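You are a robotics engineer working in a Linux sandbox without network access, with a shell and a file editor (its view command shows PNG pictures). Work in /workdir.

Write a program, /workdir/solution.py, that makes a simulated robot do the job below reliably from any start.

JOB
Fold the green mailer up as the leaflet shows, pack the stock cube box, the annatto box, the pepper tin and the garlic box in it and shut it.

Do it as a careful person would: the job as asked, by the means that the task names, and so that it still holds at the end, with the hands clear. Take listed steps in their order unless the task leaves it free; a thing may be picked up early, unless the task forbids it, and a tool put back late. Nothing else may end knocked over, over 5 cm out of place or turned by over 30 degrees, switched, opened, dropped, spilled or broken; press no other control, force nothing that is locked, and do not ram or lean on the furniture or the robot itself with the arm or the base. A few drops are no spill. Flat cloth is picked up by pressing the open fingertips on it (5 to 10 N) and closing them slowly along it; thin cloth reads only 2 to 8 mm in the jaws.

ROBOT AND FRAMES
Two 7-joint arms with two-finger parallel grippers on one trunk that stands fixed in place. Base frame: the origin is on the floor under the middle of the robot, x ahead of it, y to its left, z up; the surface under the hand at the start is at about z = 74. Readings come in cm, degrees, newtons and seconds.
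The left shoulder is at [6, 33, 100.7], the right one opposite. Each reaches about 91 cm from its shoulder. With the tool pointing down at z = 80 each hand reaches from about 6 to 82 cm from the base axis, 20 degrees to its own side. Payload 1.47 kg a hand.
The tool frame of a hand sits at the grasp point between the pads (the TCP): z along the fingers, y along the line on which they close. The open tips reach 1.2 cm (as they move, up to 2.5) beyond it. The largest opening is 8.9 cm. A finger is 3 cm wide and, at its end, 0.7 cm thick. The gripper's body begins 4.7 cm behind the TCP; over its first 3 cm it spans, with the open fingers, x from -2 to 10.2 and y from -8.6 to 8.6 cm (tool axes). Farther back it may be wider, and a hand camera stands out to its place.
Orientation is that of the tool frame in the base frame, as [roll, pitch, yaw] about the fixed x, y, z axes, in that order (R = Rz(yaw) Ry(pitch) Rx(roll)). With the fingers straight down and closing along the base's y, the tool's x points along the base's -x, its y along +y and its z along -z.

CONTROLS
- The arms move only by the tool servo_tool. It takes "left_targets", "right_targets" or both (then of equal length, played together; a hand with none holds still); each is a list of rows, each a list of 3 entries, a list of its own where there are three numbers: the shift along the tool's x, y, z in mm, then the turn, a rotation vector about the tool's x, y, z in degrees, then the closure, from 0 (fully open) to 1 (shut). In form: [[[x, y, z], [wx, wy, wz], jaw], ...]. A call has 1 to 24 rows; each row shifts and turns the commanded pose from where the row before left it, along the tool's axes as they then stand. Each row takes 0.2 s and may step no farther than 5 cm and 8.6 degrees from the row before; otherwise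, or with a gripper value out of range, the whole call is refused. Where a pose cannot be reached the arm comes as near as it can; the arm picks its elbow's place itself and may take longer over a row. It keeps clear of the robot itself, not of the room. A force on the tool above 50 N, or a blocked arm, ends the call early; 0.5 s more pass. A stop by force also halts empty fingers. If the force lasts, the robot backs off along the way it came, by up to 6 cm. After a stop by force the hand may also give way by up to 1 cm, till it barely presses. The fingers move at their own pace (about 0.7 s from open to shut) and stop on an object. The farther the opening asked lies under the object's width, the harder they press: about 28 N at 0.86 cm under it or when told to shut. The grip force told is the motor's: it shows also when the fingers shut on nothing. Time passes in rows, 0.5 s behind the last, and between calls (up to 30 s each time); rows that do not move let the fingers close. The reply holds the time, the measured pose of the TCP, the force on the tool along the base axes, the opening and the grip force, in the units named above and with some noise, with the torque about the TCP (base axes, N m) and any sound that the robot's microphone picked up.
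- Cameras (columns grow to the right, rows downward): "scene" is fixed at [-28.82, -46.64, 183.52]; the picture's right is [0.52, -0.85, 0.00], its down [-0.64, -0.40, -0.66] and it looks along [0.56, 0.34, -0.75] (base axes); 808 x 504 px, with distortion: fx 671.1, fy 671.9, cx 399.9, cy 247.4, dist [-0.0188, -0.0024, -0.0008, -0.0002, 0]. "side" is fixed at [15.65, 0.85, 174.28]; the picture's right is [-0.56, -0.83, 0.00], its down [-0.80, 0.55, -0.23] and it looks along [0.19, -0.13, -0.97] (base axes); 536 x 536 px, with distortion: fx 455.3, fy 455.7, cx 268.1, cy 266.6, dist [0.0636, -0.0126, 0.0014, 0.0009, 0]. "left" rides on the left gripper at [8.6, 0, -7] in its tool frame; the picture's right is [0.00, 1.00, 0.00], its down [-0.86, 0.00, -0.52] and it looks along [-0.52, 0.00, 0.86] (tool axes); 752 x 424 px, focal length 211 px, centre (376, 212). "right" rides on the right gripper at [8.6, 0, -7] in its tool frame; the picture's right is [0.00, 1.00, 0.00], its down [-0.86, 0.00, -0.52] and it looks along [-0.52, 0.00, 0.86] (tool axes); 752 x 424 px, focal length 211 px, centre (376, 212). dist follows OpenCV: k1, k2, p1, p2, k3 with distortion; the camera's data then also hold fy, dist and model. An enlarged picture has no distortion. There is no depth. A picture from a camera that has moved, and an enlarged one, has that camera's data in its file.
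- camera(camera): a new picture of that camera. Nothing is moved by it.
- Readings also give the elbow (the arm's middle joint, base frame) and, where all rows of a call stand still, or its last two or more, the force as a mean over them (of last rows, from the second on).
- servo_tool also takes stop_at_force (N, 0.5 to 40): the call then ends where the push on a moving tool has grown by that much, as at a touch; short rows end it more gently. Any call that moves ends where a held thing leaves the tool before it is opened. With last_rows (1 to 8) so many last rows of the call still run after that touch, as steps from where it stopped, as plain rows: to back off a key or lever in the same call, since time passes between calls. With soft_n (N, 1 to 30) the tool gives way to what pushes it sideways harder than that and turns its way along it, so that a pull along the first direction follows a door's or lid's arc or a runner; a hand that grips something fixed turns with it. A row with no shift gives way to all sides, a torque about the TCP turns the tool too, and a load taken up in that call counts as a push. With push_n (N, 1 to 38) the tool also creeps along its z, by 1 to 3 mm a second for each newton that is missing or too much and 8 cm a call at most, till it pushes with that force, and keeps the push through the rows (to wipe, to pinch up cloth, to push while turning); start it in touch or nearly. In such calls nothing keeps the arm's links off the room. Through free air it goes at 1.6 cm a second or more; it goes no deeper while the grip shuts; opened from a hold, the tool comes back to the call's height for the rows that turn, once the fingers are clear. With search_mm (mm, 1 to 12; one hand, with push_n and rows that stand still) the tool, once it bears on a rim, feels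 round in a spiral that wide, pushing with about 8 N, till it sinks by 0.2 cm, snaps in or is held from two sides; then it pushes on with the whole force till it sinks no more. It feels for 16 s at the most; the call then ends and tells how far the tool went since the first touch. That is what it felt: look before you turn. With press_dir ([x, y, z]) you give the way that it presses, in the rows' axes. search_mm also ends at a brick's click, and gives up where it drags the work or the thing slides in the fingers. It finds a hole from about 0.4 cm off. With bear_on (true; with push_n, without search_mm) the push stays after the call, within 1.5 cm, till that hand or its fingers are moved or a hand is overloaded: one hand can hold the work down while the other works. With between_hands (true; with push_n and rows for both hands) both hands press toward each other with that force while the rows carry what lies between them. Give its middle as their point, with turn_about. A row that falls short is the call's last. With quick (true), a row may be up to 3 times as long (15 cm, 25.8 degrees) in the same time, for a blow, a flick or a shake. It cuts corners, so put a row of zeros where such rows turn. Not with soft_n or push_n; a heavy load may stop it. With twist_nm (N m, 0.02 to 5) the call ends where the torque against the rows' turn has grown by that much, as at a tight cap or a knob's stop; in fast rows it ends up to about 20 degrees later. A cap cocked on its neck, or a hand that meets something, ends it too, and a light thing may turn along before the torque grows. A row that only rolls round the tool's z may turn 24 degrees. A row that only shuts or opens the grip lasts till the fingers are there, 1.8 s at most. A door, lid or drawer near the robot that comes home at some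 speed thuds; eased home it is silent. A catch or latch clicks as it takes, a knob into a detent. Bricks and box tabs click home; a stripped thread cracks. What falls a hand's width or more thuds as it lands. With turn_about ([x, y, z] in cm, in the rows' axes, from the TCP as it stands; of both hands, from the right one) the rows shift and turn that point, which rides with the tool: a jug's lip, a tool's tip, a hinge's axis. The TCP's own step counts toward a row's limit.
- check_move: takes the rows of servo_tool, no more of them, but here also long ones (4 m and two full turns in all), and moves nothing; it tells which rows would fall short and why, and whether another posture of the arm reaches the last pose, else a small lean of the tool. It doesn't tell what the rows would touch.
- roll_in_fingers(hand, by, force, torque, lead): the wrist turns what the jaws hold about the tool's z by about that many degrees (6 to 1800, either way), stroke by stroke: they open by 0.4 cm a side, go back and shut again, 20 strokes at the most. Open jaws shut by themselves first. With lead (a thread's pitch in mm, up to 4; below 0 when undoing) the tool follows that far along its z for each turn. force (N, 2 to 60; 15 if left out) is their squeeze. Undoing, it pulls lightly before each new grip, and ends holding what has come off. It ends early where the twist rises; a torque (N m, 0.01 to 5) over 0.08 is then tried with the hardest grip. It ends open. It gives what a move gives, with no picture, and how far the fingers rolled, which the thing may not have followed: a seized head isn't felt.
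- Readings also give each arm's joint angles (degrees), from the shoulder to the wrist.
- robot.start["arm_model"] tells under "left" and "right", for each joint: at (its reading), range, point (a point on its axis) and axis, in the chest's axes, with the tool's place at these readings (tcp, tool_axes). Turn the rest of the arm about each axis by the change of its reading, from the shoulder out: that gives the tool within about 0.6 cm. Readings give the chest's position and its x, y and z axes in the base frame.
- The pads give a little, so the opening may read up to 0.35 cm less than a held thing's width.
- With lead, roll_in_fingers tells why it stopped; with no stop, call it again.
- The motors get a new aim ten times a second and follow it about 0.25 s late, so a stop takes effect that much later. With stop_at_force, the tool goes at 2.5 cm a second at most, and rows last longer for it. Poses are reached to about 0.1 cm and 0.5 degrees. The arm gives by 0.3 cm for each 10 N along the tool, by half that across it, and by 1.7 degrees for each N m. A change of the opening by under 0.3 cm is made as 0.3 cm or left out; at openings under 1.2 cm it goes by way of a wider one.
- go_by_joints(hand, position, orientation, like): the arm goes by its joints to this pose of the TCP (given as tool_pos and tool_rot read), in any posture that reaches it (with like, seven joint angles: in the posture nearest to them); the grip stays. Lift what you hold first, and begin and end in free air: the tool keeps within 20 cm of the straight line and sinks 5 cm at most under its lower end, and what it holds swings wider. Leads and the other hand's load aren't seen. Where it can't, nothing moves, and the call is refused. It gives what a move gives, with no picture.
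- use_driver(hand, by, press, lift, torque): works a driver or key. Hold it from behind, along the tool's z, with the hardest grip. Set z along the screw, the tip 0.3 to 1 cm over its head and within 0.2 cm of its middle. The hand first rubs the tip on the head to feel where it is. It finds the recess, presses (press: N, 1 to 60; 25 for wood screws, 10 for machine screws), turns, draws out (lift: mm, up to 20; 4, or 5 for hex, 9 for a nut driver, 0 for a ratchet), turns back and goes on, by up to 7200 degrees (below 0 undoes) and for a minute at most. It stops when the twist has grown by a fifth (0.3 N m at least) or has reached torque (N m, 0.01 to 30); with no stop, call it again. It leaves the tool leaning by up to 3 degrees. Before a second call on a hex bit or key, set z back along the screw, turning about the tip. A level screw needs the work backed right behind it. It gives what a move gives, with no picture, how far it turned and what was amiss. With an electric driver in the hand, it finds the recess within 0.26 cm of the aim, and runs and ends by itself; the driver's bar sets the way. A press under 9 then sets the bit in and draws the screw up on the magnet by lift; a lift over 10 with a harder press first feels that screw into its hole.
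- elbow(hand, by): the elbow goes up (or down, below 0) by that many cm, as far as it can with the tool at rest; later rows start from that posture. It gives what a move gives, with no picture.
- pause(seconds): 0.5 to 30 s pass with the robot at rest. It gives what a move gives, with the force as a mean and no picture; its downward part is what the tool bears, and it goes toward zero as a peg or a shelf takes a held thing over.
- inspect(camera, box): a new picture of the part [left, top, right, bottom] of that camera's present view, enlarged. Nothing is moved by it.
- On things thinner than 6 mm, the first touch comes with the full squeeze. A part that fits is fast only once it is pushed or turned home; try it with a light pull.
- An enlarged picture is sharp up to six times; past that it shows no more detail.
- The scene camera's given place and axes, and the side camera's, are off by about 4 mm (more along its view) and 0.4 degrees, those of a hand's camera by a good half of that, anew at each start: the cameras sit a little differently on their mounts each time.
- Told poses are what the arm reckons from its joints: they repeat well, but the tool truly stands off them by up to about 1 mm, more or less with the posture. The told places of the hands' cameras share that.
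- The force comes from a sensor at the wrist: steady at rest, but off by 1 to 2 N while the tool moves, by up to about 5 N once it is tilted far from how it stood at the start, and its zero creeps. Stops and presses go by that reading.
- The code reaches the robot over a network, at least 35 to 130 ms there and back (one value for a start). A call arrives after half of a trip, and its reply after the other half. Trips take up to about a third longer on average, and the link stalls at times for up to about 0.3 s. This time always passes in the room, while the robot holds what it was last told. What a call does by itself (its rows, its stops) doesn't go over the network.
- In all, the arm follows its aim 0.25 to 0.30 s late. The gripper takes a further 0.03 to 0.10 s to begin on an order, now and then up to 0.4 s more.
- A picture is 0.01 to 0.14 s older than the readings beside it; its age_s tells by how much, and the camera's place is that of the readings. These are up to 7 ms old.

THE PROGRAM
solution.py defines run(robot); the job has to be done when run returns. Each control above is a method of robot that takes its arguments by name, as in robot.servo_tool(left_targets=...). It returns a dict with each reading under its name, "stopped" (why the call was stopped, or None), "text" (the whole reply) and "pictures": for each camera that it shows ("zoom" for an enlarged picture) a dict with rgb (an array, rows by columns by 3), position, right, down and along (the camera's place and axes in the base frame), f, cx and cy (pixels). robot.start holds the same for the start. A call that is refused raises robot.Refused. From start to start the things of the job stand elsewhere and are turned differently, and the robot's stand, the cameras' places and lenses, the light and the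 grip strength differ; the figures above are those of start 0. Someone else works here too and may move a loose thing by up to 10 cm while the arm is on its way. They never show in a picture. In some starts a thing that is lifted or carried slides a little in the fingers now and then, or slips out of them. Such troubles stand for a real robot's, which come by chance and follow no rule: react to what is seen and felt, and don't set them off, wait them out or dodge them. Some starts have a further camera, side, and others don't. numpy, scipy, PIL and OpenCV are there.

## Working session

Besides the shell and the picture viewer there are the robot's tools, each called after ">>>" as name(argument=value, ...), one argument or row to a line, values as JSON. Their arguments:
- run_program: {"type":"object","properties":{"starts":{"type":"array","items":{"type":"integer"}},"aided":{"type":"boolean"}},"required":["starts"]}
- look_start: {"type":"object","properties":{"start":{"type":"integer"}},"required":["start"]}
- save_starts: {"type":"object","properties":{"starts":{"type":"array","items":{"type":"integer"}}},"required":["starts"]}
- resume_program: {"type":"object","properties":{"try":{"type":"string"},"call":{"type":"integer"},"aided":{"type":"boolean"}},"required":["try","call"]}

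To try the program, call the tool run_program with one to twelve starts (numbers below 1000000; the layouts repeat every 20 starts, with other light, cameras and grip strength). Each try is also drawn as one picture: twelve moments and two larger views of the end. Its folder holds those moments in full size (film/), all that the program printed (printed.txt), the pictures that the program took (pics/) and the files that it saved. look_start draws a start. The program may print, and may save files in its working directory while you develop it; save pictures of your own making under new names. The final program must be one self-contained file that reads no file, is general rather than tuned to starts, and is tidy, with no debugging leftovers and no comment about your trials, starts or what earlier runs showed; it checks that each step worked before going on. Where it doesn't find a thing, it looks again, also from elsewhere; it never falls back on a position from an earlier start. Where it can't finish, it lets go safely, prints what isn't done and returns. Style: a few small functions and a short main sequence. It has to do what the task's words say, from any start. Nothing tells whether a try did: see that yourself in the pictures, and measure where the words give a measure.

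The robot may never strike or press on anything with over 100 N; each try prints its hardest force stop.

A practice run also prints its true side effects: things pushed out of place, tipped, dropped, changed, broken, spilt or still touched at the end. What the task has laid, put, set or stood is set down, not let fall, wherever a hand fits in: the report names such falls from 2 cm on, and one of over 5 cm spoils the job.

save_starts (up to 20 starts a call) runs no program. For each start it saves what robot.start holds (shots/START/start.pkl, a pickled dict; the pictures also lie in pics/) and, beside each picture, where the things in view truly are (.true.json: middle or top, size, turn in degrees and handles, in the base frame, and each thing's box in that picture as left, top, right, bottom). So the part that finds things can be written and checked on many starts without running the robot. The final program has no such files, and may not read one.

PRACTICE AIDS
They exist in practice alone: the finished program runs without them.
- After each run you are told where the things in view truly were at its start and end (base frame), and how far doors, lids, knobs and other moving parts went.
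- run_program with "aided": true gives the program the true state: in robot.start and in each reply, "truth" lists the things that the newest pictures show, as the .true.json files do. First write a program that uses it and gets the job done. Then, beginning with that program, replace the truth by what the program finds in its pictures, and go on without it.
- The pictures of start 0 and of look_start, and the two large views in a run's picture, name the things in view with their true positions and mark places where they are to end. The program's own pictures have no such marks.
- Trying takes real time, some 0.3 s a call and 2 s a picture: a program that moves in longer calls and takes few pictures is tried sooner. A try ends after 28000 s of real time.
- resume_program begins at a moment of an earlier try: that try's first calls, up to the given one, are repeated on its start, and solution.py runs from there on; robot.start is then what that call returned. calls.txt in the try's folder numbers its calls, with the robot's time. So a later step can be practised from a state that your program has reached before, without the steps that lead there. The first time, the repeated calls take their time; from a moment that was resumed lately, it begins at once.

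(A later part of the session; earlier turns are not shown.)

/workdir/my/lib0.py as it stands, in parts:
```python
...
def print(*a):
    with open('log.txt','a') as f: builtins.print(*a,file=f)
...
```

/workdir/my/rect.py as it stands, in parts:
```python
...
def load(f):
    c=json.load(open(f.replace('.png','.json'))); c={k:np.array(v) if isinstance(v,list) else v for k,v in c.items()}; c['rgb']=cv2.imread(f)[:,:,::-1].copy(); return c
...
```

>>> run_program(
  starts=[15],
  aided=true,
)

```text
start 15: the program ran to its end; ended at 48 s after 30 calls; force stops 0; side effects: mailer is still touched; picture: runs/017_start15/film.png
truly, at the start (base frame, cm): green mailer middle [37.4, 13.9, 74.1], turned -102.0 degrees; stock cube box middle [43.6, -12.7, 75.8], turned -90.0 degrees; green mailer inside top [37.8, 13.8, 74.3], turned -102.0 degrees; annatto box middle [50.6, -12.3, 75.8], turned -97.0 degrees; pepper tin middle [57.5, -13.5, 75.8], turned -91.0 degrees; garlic box middle [64.6, -13.0, 75.8], turned -95.0 degrees; seasoning board middle [54.8, -12.9, 75.6], turned -93.0 degrees; green mailer back wall middle [45.6, 12.2, 74.1], turned to -0.0 degrees (shut 90.0, open 0.0); green mailer front wall middle [29.3, 15.6, 74.1], turned to 0.0 degrees (shut 90.0, open 0.0); green mailer right outer wall middle [34.9, 1.9, 74.1], turned to -0.0 degrees (shut 90.0, open 0.0); green mailer right back ear middle [43.1, 1.1, 74.1], turned to 0.0 degrees (shut 90.0, open 0.0); green mailer right front ear middle [27.1, 4.5, 74.1], turned to -0.0 degrees (shut 90.0, open 0.0); green mailer right wall top middle [34.2, -1.2, 74.1], turned to 0.0 degrees (shut 90.0, open 0.0); green mailer left outer wall middle [40.0, 25.9, 74.1], turned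 to -0.0 degrees (shut 90.0, open 0.0); green mailer left back ear middle [47.8, 23.3, 74.1], turned to 0.0 degrees (shut 90.0, open 0.0); green mailer left front ear middle [31.8, 26.7, 74.1], turned to -0.0 degrees (shut 90.0, open 0.0)
truly, at the end (base frame, cm): green mailer middle [36.9, 14.3, 74.1], turned -102.0 degrees; stock cube box middle [43.6, -12.7, 75.8], turned -90.0 degrees; green mailer inside top [37.3, 14.2, 74.3], turned -102.0 degrees; annatto box middle [50.6, -12.3, 75.8], turned -97.0 degrees; pepper tin middle [57.5, -13.5, 75.8], turned -91.0 degrees; garlic box middle [64.6, -13.0, 75.8], turned -95.0 degrees; green mailer back wall middle [45.1, 12.5, 74.2], turned to 0.9 degrees (shut 90.0, open 0.0); green mailer tuck flap middle [60.6, 9.2, 74.2], turned to 0.9 degrees (shut 90.0, open 0.0); green mailer lid middle [53.0, 10.8, 74.2], turned to -1.4 degrees (shut 90.0, open 0.0); green mailer front wall middle [28.9, 16.0, 74.2], turned to 0.1 degrees (shut 90.0, open 0.0); green mailer right outer wall middle [34.4, 2.3, 74.2], turned to 0.0 degrees (shut 90.0, open 0.0); green mailer right back ear middle [42.6, 1.4, 74.2], turned to 0.0 degrees (shut 90.0, open 0.0); green mailer left outer wall middle [39.5, 26.2, 74.2], turned to 0.1 degrees (shut 90.0, open 0.0); green mailer left back ear middle [47.3, 23.7, 74.2], turned to 0.0 degrees (shut 90.0, open 0.0); green mailer right lid wing middle [50.9, 0.7, 74.2], turned to -0.0 degrees (shut 90.0, open 0.0); green mailer left lid wing middle [55.2, 20.9, 74.2], turned to -0.0 degrees (shut 90.0, open 0.0)
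truly, parts that move: green mailer back wall turns from 90 (shut) to 0 (open) degrees: -0 at the start, -0 to 10.5 on the way, 0.9 at the end; green mailer front wall turns from 90 (shut) to 0 (open) degrees: 0 at the start, 0 to 0.1 on the way, 0.1 at the end; green mailer right outer wall turns from 90 (shut) to 0 (open) degrees: -0 at the start, -0 to 0.1 on the way, 0 at the end; green mailer right back ear turns from 90 (shut) to 0 (open) degrees: 0 at the start, 0 to 0 on the way, 0 at the end; green mailer right front ear turns from 90 (shut) to 0 (open) degrees: -0 at the start, -0 to -0 on the way, 0 at the end; green mailer right wall top turns from 90 (shut) to 0 (open) degrees: 0 at the start, 0 to 0 on the way, -0 at the end; green mailer left outer wall turns from 90 (shut) to 0 (open) degrees: -0 at the start, -0 to 0.3 on the way, 0.1 at the end; green mailer left back ear turns from 90 (shut) to 0 (open) degrees: 0 at the start, 0 to 0 on the way, 0 at the end
```

```bash
cd /workdir; d=$(ls -d runs/*|tail -1); cat $d/log.txt
```

```text
STOPPED stopped in row 8 (left hand): the force on the tool changed by as much
-0.022808779795400372
hold t11.1 {} FL [ 0.3 -0.   0.8] FR [-2.  -3.   9.4] M [0.1 0.1 0.1] 0.0 0
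push t14.5 {} FL [6.  0.5 0.4] FR [-1.8 -1.1  9.4] M [-0.4  0.2  0.1] 0.0 0
4 t17.4 {'lid': 2.6, 'back wall': 2.3} FL [4.6 0.4 0.2] FR [-2.1 -1.1  9.6] M [-0.5  0.2  0.1] 0.0 0
8 t20.4 {'lid': 4.5, 'back wall': 4.4} FL [4.5 0.1 0.2] FR [-2.  -0.9  9.5] M [-0.5  0.2  0.1] 0.0 0
12 t23.3 {'tuck flap': 2.3, 'back wall': 6.3, 'lid': 6.9} FL [3.8 0.3 0.3] FR [-2.1 -1.   9.5] M [-0.6  0.2  0.1] 0.0 0
16 t26.2 {'tuck flap': 3.1, 'back wall': 8.5, 'lid': 8.7} FL [ 3.7 -0.   0.3] FR [-2.  -1.   9.4] M [-0.6  0.2  0.1] 0.0 0
20 t29.2 {'tuck flap': 3.9, 'back wall': 10.5, 'lid': 10.9} FL [3.4 0.1 0.3] FR [-2.3 -1.2  9.5] M [-0.6  0.2  0.1] 0.0 0
25 t32.1 {'lid': -1.5} FL [-0.   0.1  0.3] FR [-2.1 -0.8  9.5] M [-0.6  0.2  0.1] 0.0 0
30 t35.1 {'lid': -1.5} FL [0.3 0.2 0.4] FR [-1.9 -0.9  9.3] M [-0.6  0.2  0.1] 0.0 0
40 t38.0 {'lid': -1.5} FL [-0.   0.2  0.3] FR [-1.7 -0.9  9.4] M [-0.6  0.2  0.1] 0.0 0
50 t41.0 {'lid': -1.5} FL [-0.5  0.5  0.1] FR [-1.7 -0.7  9.2] M [-0.6  0.2  0.1] 0.0 0
20 t45.2 {'lid': -1.5} FL [-0.   0.2  0.5] FR [-1.7 -0.7  9.2] M [-0.6  0.3  0.1] 0.0 0
rel t47.6 {'lid': -1.4} FL [-0.1 -0.1  0.5] FR [-1.6 -0.6  9.3] M [-0.6  0.3  0.1] 0.0 0
```

```bash
cd /workdir; ls; cat my/lib0.py; ls runs; ls my
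```

```text
my
pics
runs
shots
solution.py
start0
import numpy as np, json
from scipy.spatial.transform import Rotation as Rot
np.set_printoptions(precision=1, suppress=True, linewidth=200)
import builtins
def print(*a):
    with open('log.txt','a') as f: builtins.print(*a,file=f)
def rpy(a): return Rot.from_euler('xyz', a, degrees=True).as_matrix()
def rot(axis, deg): 
    a=np.array(axis,float); return Rot.from_rotvec(a/np.linalg.norm(a)*np.radians(deg)).as_matrix()
DOWN=np.diag([-1.,1,-1])
class Arms:
    def __init__(s, robot):
        s.robot=robot; s.last=robot.start; s.cmd={}
        s.jaw={h:1-robot.start[h+'_gripper_width']/8.9 for h in('left','right')}
        s.jaw={h:float(np.clip(j,0,1)) for h,j in s.jaw.items()}
        s.sync()
    def sync(s):
        for h in('left','right'): s.cmd[h]=s.pose(h)
    def pose(s,h): return np.array(s.last[h+'_tool_pos']), rpy(s.last[h+'_tool_rot'])
    def force(s,h): return np.array(s.last[h+'_contact_force'])
    def go(s, step=4.5, turn=8, **kw):
        paths={h:kw.pop(h) for h in('left','right') if h in kw}
        n=len(next(iter(paths.values())))
        rows={h:[] for h in paths}; ends={h:[] for h in paths}
        cur={h:(*s.cmd[h],s.jaw[h]) for h in paths}
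        for i in range(n):
            tg={}; k=1
            for h in paths:
                t=tuple(c if x is None else x for x,c in zip(paths[h][i],cur[h])); t=(np.array(t[0],float),t[1],t[2]); tg[h]=t
                w=Rot.from_matrix(cur[h][1].T@t[1]).as_rotvec(degrees=True)
                k=max(k,int(np.ceil(np.linalg.norm(t[0]-cur[h][0])/step)),int(np.ceil(np.linalg.norm(w)/turn)))
            for h in paths:
                p,R,j=cur[h]; t=tg[h]
                w=Rot.from_matrix(R.T@t[1]).as_rotvec(degrees=True)/k; d=(t[0]-p)/k
                for m in range(k):
                    jj=j+(t[2]-j)*(m+1)/k
                    rows[h].append([(R.T@d*10).tolist(), w.tolist(), float(np.clip(jj,0,1))])
                    R=R@Rot.from_rotvec(w,degrees=True).as_matrix(); p=p+d
                    ends[h].append((p,R,jj))
                cur[h]=t
        N=len(next(iter(rows.values())))
        for a in range(0,N,24):
            s.last=s.robot.servo_tool(**{h+'_targets':rows[h][a:a+24] for h in rows},**kw)
            for h in rows:
                e=ends[h][min(a+24,N)-1]; s.cmd[h]=e[:2]; s.jaw[h]=e[2]
            odd=[l for l in s.last['text'].split('\n') if not l.startswith(('left_','right_','chest','time','left joints','right joints','stopped'))]
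            if odd: print('NOTE',odd)
            short=[h for h in rows if np.linalg.norm(s.pose(h)[0]-s.cmd[h][0])>.4+.04*np.linalg.norm(s.force(h)) and not s.last['stopped'] and 'push_n' not in kw]
            if short: print('SHORT',short,[s.pose(h)[0]-s.cmd[h][0] for h in short],[s.last[h+'_joint angles'] for h in short],[k for k in s.last if k not in s.robot.start]); raise RuntimeError('short')
            if s.last['stopped'] or 'measured one' in s.last['text']:
                print('STOPPED',(s.last['stopped'] or '')[:70]); 
                for h in rows: s.cmd[h]=s.pose(h)
                return False
        return True
    def show(s,tag,hs=('left','right')):
        print(tag,'t=%.1f'%s.last['time'],*[f"{h[0]}: p{s.pose(h)[0]} err{s.pose(h)[0]-s.cmd[h][0]} F{s.force(h)} w{s.last[h+'_gripper_width']}" for h in hs])
def truth(r): return {t['name'].replace('green mailer ',''):t for t in r['truth']}
def angles(r): return {n:t['now'] for n,t in truth(r).items() if 'now' in t and abs(t['now'])>1.2}
class Frame:
    def __init__(s,r):
        T=truth(r); c=np.array(T['green mailer']['centre']); s.o=np.r_[c[:2],74.0]; s.yaw=T['green mailer']['yaw']+90; s.Y=rot([0,0,1],s.yaw)
    def tip(s,p,R,jaw=1,off=(0,0,2.47)):
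        R=s.Y@R; return (s.o+s.Y@np.array(p,float)-R@np.array(off,float),R,jaw)
def hand(cam,lu=0,lv=0):
    "camera heading (deg, 0=+u), top leaning toward +u / +v"
    return rot([1,0,0],-lv)@rot([0,1,0],lu)@rot([0,0,1],cam+180)@DOWN
def rep(A,M,tag):
    m=truth(A.last)['green mailer']
    print(tag,'t%.1f'%A.last['time'],angles(A.last),'FL',M.Y.T@A.force('left'),'FR',M.Y.T@A.force('right'),'M',M.Y.T@(m['centre']-M.o),m['yaw']+90-M.yaw,m['tilt'],*[f'{h} ERR {M.Y.T@(A.pose(h)[0]-A.cmd[h][0])}' for h in('left','right') if np.linalg.norm(A.pose(h)[0]-A.cmd[h][0])>.8])
def reach(j): return float(np.interp(j,[0,.1,.2,.35,.5,.7,.85,1],[1.22,1.57,1.85,2.16,2.38,2.53,2.54,2.47]))
def pad(j,side): return (0,side*4.44*(1-j),reach(j))
002_start3
003_start3
004_start3
005_start3
006_start3
007_start3
008_start3
009_start3
010_start3
011_start3
012_start3
013_start3
014_start3
015_start15
016_start15
017_start15
blank.png
e1.py
e2.py
e3.py
e4.py
e5.py
e6.py
e7.py
e8.py
grip.py
lib0.py
m.png
mont.py
rect.py
scenes0.png
scenes1.png
```

```bash
cd /workdir; cat my/e6.py; echo ------; cat my/e8.py; ls start0/pics
```

```text
def run(robot):
    A=Arms(robot); M=Frame(robot.start); U=-7.9
    def T(v,h,phi,w):
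        j=1-w/8.88; R=hand(180,0,-phi); return M.tip([U,v,h],R,j,pad(j,-1))
    def st(tag,n=2):
        if n: A.go(left=[(None,None,None)]*n)
        rep(A,M,f"{tag} w{A.last['left_gripper_width']} g{A.last['left_grasp_force']} T{A.last['left_wrist_torque'][0]}")
    v=6.7; w=7.6
    A.go(left=[T(v,1.5,-2.2,w)]); A.go(left=[T(v,0,-2.2,w)],step=.25,stop_at_force=3)
    robot.camera(camera='left')
    p,R=A.pose('left'); h=(p+R@pad(1-w/8.88,-1))[2]-74; print(h)
    h-=.7
    A.go(left=[T(v,h,-2.2,w)]); st('press')
    A.go(left=[T(v,h,-2.2,w-d) for d in (.3,.3,.6,.6,.9,.9)]); st('squeeze'); w-=.9
    d=w-4.95
    def at(phi,sq): 
        f=np.radians(phi); ww=d*np.cos(f)+np.sqrt(4.95**2-(d*np.sin(f))**2)-sq
        return T(v+sq,h+max(0,.68*np.sin(f)),phi,ww)
    last=-2
    for phi in (2,6,12,20,30,40):
        A.go(left=[at(f,np.interp(f,[-2,0,8,40],[0,.3,.6,1])) for f in np.linspace(last,phi,5)[1:]]); last=phi; st(phi)
        if A.last['left_grasp_force']<.5: break
    A.go(left=[(A.cmd['left'][0]+[0,0,.8],None,None),(None,None,.1)]); st('open')
    A.go(left=[(A.cmd['left'][0]+[0,0,7],None,None)]); st('up')
    if 'left front ear' not in angles(A.last): return
    M=Frame(A.last); a0=angles(A.last)['left front ear']
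    RR=hand(180,0,-15)
    A.go(right=[M.tip([-7.5,-20,12],RR),M.tip([-7.5,-8,2],RR)]); A.go(right=[M.tip([-7.5,-8,0],RR)],step=.4)
    def P(v,h): return M.tip([U,v,h],hand(180,0,40))
    A.go(left=[P(16,9),P(16,1)])
    for a in (60,75,90,105,120,135,150):
        arc=[P(9+4*np.cos(f)+.7*np.sin(f),.15+4*np.sin(f)-.7*np.cos(f)) for f in np.radians(np.linspace(25,a,8))]
        A.go(left=[P(15,.55),P(13.5,.55)]+arc,step=1.5); st(a)
        A.go(left=arc[::-1]+[P(16,1)],step=1.5); st('rel')
    A.last=robot.pause(seconds=20); st('wait')
------
def run(robot):
    A=Arms(robot); M=Frame(robot.start); V=0; J=.1
    def st(tag,n=4):
        if n: A.go(left=[(None,None,None)]*n)
        rep(A,M,f"{tag}")
    RR=hand(90,-15,-10)
    def E(a,sq,h=0):
        f=np.radians(a); R=hand(-90,2.5-a*.5); r=21.35-sq
        return M.tip([5.4+r*np.cos(f),V,h+r*np.sin(f)],R,J,pad(J,np.sign(R[0,1])))
    A.go(left=[E(0,-.5,8)],right=[M.tip([1,-15,12],RR)])
    A.go(left=[E(0,-.5,1.5)],right=[M.tip([2,0,2],RR)])
    robot.inspect(camera='scene',box=[280,200,500,400])
    A.go(left=[E(0,-.5,-.3)],step=.25,stop_at_force=3); h=(A.cmd['left'][0]-E(0,-.5)[0])[2]-.05; print(h)
    A.go(right=[M.tip([2,0,0],RR)],step=.4); st('hold')
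    A.go(left=[E(0,.6,h)],step=.2); st('push')
    last=0
    for a in (4,8,12,16,20,25,30,40,50):
        A.go(left=[E(x,.6+x*.004,h) for x in np.linspace(last,a,5)[1:]]); last=a; st(a)
    A.go(left=[E(x,.7,h) for x in np.linspace(50,20,10)]); st(20)
    A.go(left=[E(20,-1,h)]); st('rel')
000_left.json
000_left.png
000_right.json
000_right.png
000_scene.json
000_scene.png
000_side.json
000_side.png
```

View /workdir/start0/pics/000_scene.png

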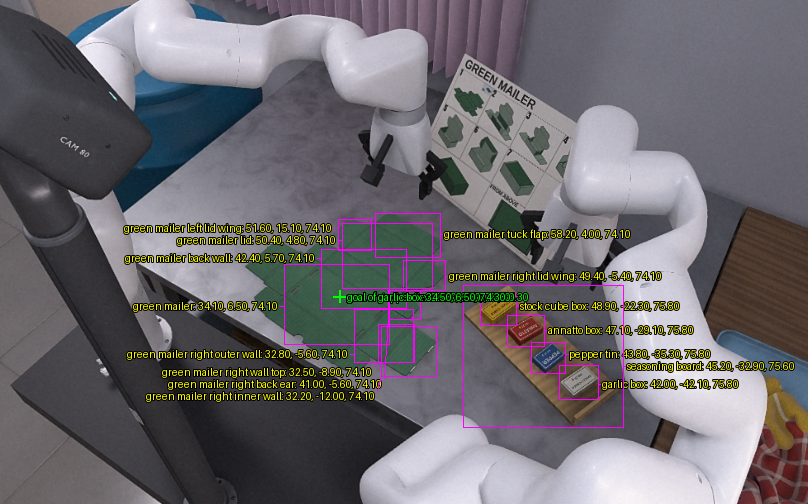

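View /workdir/my/blank.png

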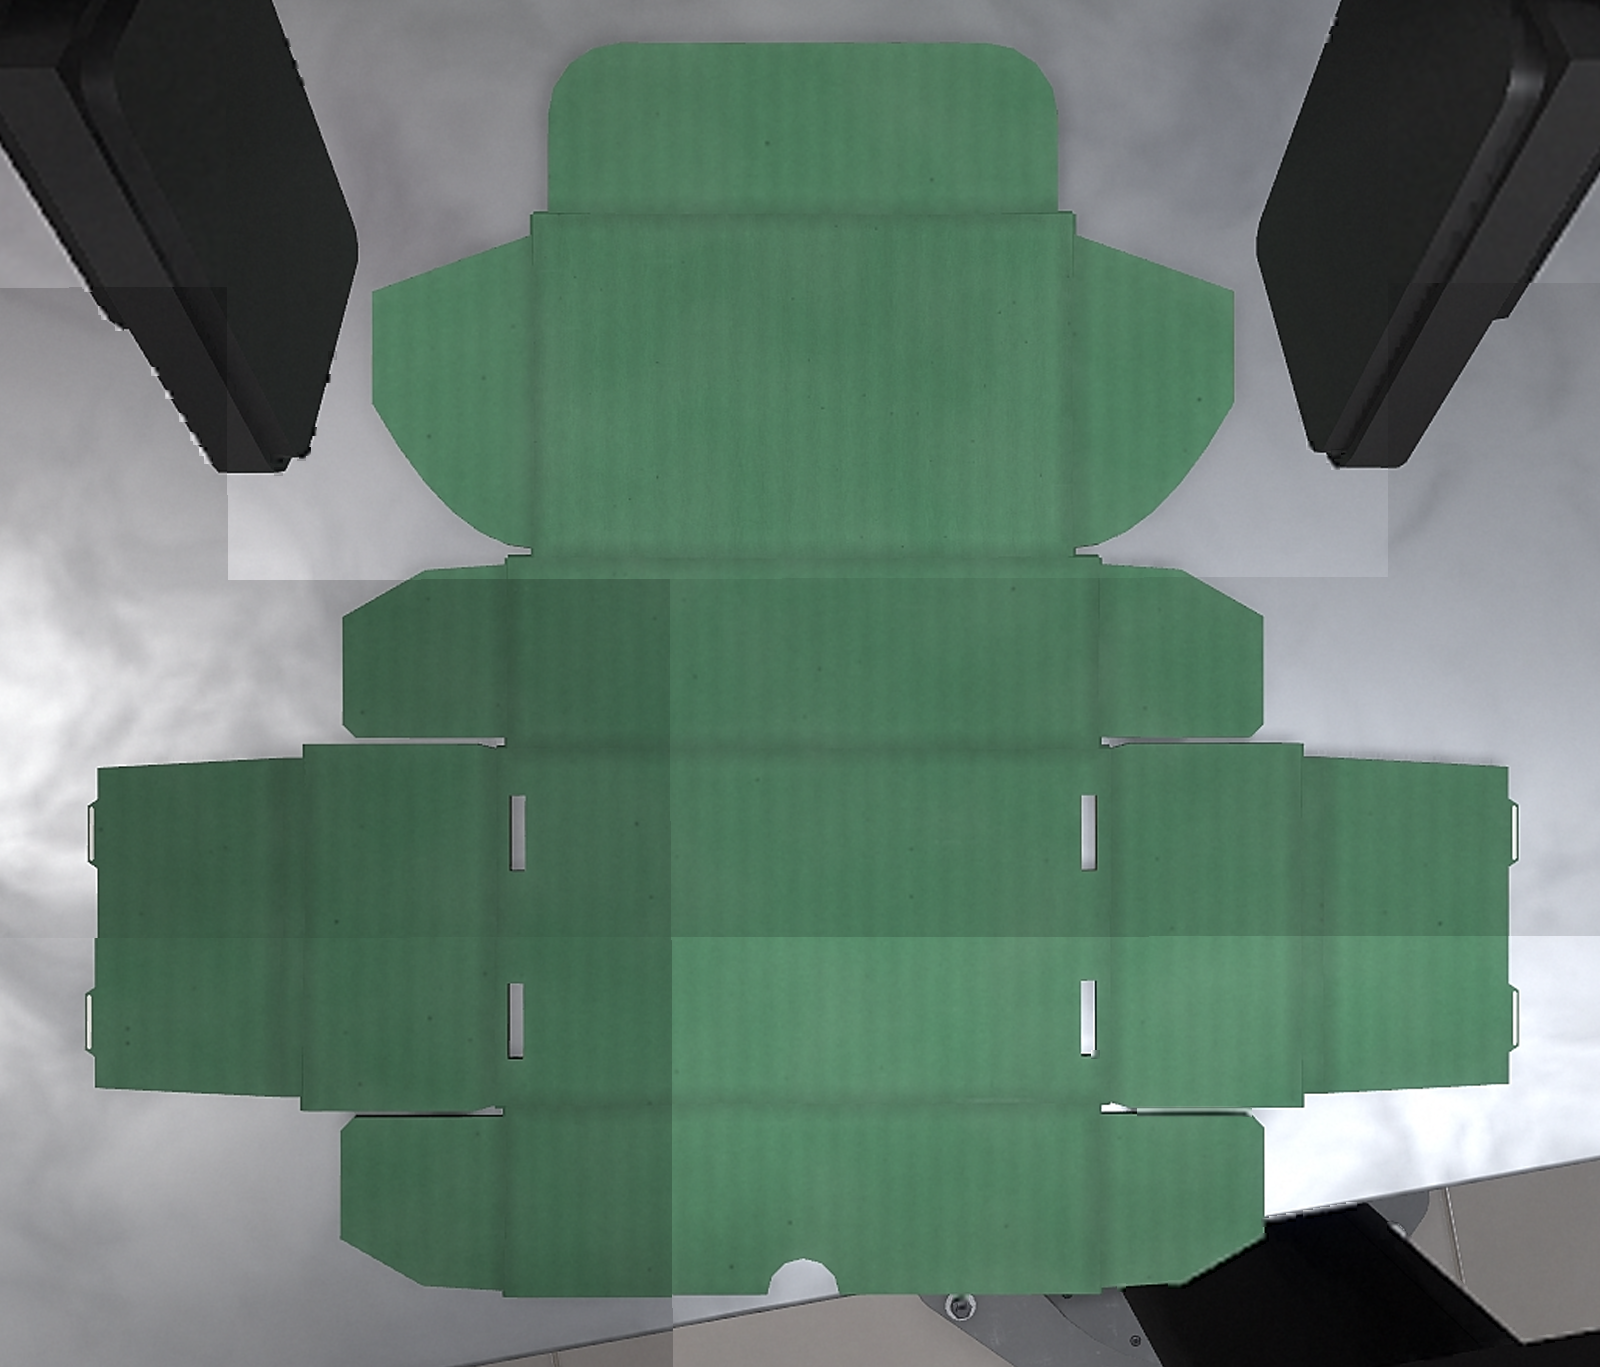

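View /workdir/my/scenes0.png

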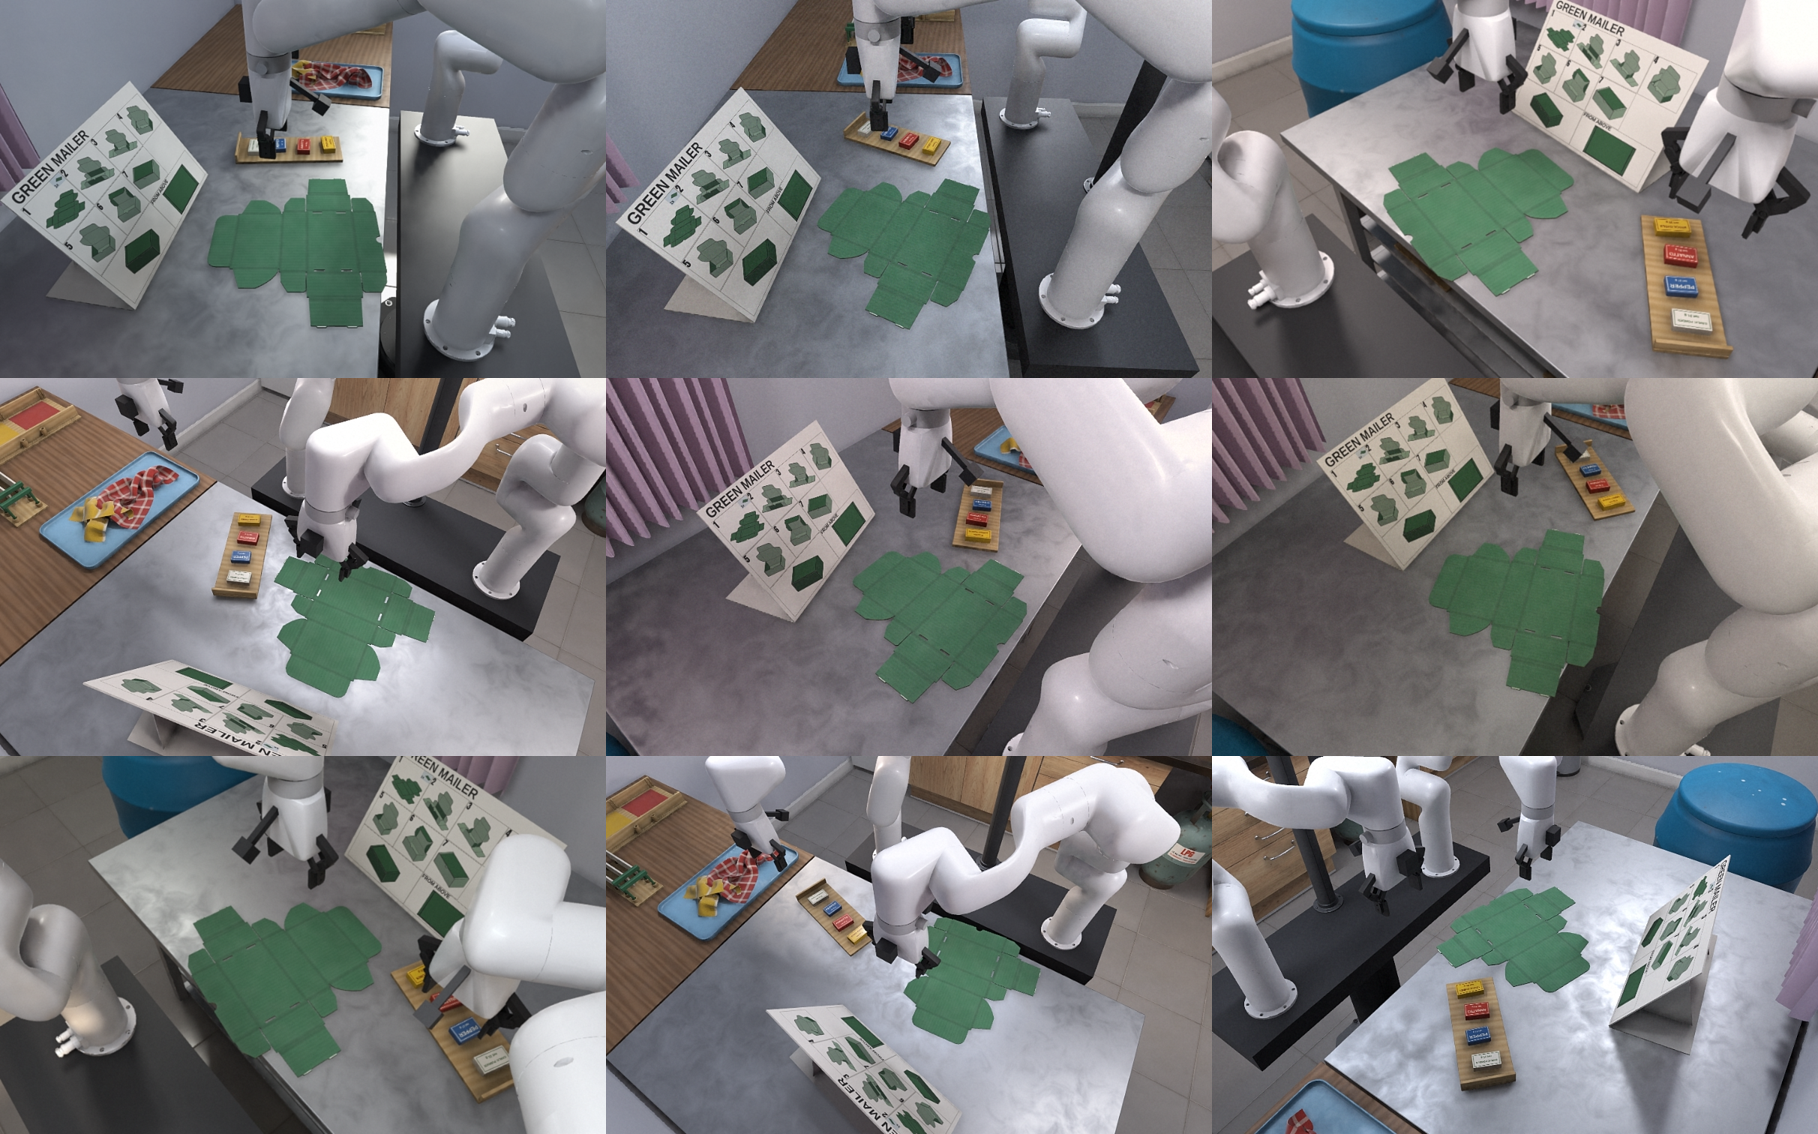

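```bash
cd /workdir; head -14 runs/015_start15/log.txt | cut -c1-220; echo; ls runs/01*/log.txt; grep -h -E "squeeze|press|^[0-9]" runs/011_start3/log.txt | cut -c1-200 | head -12; python3 - <<'E'
import json,glob
f=sorted(glob.glob('shots/3/**/*.true.json',recursive=True)); print(f)
for t in json.load(open(f[-1])) if isinstance(json.load(open(f[-1])),list) else json.load(open(f[-1])).get('things'):
    if t['name'] in('green mailer','garlic box','green mailer lid','green mailer tuck flap') : print(t)
E
```

```text
STOPPED stopped in row 6 (left hand): the force on the tool changed by as much
0.29678228988683486
press w7.99 g10.1 T0.15 t6.7 {} FL [-6.7  0.6 21.3] FR [-0.2  0.4  0.1] M [0.  0.  0.1] 0.0 0
squeeze w7.13 g12.1 T0.47 t9.6 {} FL [-3.   9.9 20.6] FR [0.  0.4 0.1] M [ 0.3 -0.   0.2] 0.0 0
2 w6.64 g7.6 T-0.28 t12.2 {'left front ear': 4.3} FL [ 1.3  3.4 12.1] FR [0.  0.  0.1] M [ 0.3 -0.4  0.2] 0.0 0
6 w6.44 g8.9 T-0.31 t15.3 {'left front ear': 9.8} FL [ 1.3  2.2 11.9] FR [0.1 0.2 0. ] M [ 0.3 -0.4  0.2] 0.0 0
12 w6.25 g9.8 T-0.25 t18.4 {'left front ear': 17.6} FL [ 1.1  3.  14.2] FR [0.1 0.5 0.1] M [ 0.3 -0.4  0.2] 0.0 0
20 w6.08 g7.7 T0.0 t21.0 {'left front ear': 27.3} FL [ 3.2  3.3 12.1] FR [-0.   0.1  0.3] M [ 0.3 -0.4  0.2] 0.0 0
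STOPPED stopped in row 4 (left hand): the held thing left the tool; the comman
30 w5.53 g0.1 T0.11 t23.4 {'left front ear': 9.3} FL [ 0.5 -0.3  2.1] FR [0.1 0.1 0. ] M [ 0.2 -0.4  0.1] 0.0 0
open w8.05 g0.0 T0.19 t26.0 {'left front ear': 9.3} FL [ 1.3 -0.8 -0.3] FR [-0.   0.2 -0.1] M [ 0.2 -0.4  0.2] 0.0 0
up w8.05 g0.0 T0.17 t28.1 {'left front ear': 9.3} FL [ 1.  -1.  -0.1] FR [-0.3  0.4 -0.2] M [ 0.2 -0.4  0.2] 0.0 0
60 w0.0 g22.9 T-0.22 t40.4 {'left front ear': 48.3} FL [-0.7  8.3  5.8] FR [-0.5 -4.7  9.6] M [ 0.1 -0.5  0.2] 0.0 0
rel w0.0 g22.6 T-0.15 t44.4 {'left front ear': 17.0} FL [-1.2  1.3  0.2] FR [-0.7 -3.4  8.9] M [ 0.1 -0.5  0.2] 0.0 0

runs/010_start3/log.txt
runs/011_start3/log.txt
runs/012_start3/log.txt
runs/013_start3/log.txt
runs/014_start3/log.txt
runs/015_start15/log.txt
runs/016_start15/log.txt
runs/017_start15/log.txt
0.3608392428387077
press w8.43 g2.8 T[0.08, 0.17, 0.01] t6.6 {} FL [ 1.1 -1.9  6.7] FR [ 0.1 -0.2  0.1] M [0.  0.  0.1] 0.0 0
squeeze w7.76 g6.1 T[0.13, 0.09, -0.01] t9.9 {} FL [-2.4 -0.7  7.4] FR [ 0.1 -0.2  0.1] M [-0.1 -0.   0.1] 0.0 0
2 w7.48 g0.2 T[0.04, -0.04, -0.01] t13.0 {} FL [-0.4 -0.5  1.9] FR [ 0.1 -0.3  0. ] M [0.  0.  0.1] 0.0 0
8 w7.53 g1.2 T[0.07, -0.07, 0.02] t15.4 {} FL [1.  0.7 3.3] FR [ 0.1 -0.3  0.1] M [0.  0.  0.1] 0.0 0
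16 w7.28 g0.8 T[0.14, -0.07, -0.04] t17.7 {} FL [ 1.2 -0.2  3.1] FR [ 0.  -0.1  0.2] M [0.  0.  0.1] 0.0 0
24 w7.03 g1.3 T[0.07, -0.03, -0.04] t20.1 {} FL [ 1.8 -0.7  2.8] FR [-0.1  0.1  0.2] M [0.  0.  0.1] 0.0 0
32 w6.75 g0.1 T[0.11, 0.03, -0.07] t22.5 {} FL [ 0.8 -1.   2.1] FR [-0.2 -0.   0.2] M [-0.2 -0.   0.2] 0.0 0
40 w6.52 g0.0 T[0.03, 0.0, -0.07] t24.9 {} FL [ 0.6 -0.9  2.5] FR [-0.1  0.1  0.2] M [-0.2 -0.   0.1] 0.0 0
['shots/3/pics/000_left.true.json', 'shots/3/pics/000_right.true.json', 'shots/3/pics/000_scene.true.json', 'shots/3/pics/000_side.true.json']
{'name': 'green mailer', 'centre': [36.6, 24.4, 74.1], 'size': [18.6, 10.8, 0.3], 'yaw': -100.0, 'tilt': 0, 'foot_top_z': [74.0, 74.3], 'box': [133, 258, 245, 352]}
{'name': 'garlic box', 'centre': [45.9, -23.7, 75.8], 'size': [6.2, 3.4, 1.6], 'yaw': 125.0, 'tilt': 0, 'foot_top_z': [75.0, 76.6], 'box': [423, 338, 461, 364]}
{'name': 'green mailer lid', 'centre': [52.7, 21.5, 74.1], 'moves': 'turns', 'axis': [-0.18, -0.98, 0.0], 'pivot': [47.6, 22.4, 74.1], 'now': -0.0, 'shut_open': [90.0, 0.0], 'box': [193, 223, 285, 279]}
```

```bash
cd /workdir; python3 - <<'E'
import json,glob
seen={}
for f in sorted(glob.glob('shots/3/**/*.true.json',recursive=True)):
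    for t in json.load(open(f)):
        seen[t['name']]=t
for n,t in seen.items():
    t=dict(t); t.pop('box',None); t.pop('name')
    if 'right' in n: continue
    print(n,t)
E
```

```text
Traceback (most recent call last):
  File "<stdin>", line 5, in <module>
TypeError: string indices must be integers, not 'str'
```

```bash
cd /workdir; python3 - <<'E'
import json,glob
seen={}
for f in sorted(glob.glob('shots/3/**/*.true.json',recursive=True)):
    for t in json.load(open(f))['things']:
        seen[t['name']]=t
for n,t in seen.items():
    t=dict(t); t.pop('box',None); t.pop('name'); t.pop('axis',None); t.pop('pivot',None); t.pop('moves',None)
    if 'right' in n: continue
    print(n,t)
E
```

```text
green mailer {'centre': [36.6, 24.4, 74.1], 'size': [18.6, 10.8, 0.3], 'yaw': -100.0, 'tilt': 0, 'foot_top_z': [74.0, 74.3]}
stock cube box {'centre': [62.3, -10.6, 75.8], 'size': [6.6, 3.4, 1.7], 'yaw': 130.0, 'tilt': 0, 'foot_top_z': [75.0, 76.7]}
green mailer inside {'top': [37.0, 24.3, 74.3], 'size': [14.2, 8.1], 'yaw': -100.0}
annatto box {'centre': [57.1, -15.4, 75.8], 'size': [5.8, 3.6, 1.7], 'yaw': 123.0, 'tilt': 0, 'foot_top_z': [75.0, 76.7]}
pepper tin {'centre': [51.0, -18.9, 75.8], 'size': [5.4, 3.6, 1.6], 'yaw': 129.0, 'tilt': 0, 'foot_top_z': [75.0, 76.6]}
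garlic box {'centre': [45.9, -23.7, 75.8], 'size': [6.2, 3.4, 1.6], 'yaw': 125.0, 'tilt': 0, 'foot_top_z': [75.0, 76.6]}
green mailer back wall {'centre': [44.7, 22.9, 74.1], 'now': -0.0, 'shut_open': [90.0, 0.0]}
green mailer lid {'centre': [52.7, 21.5, 74.1], 'now': -0.0, 'shut_open': [90.0, 0.0]}
green mailer front wall {'centre': [28.4, 25.9, 74.1], 'now': 0.0, 'shut_open': [90.0, 0.0]}
green mailer left back ear {'centre': [46.6, 34.1, 74.1], 'handles': [[46.5, 36.0, 74.1]], 'now': 0.0, 'shut_open': [90.0, 0.0]}
```

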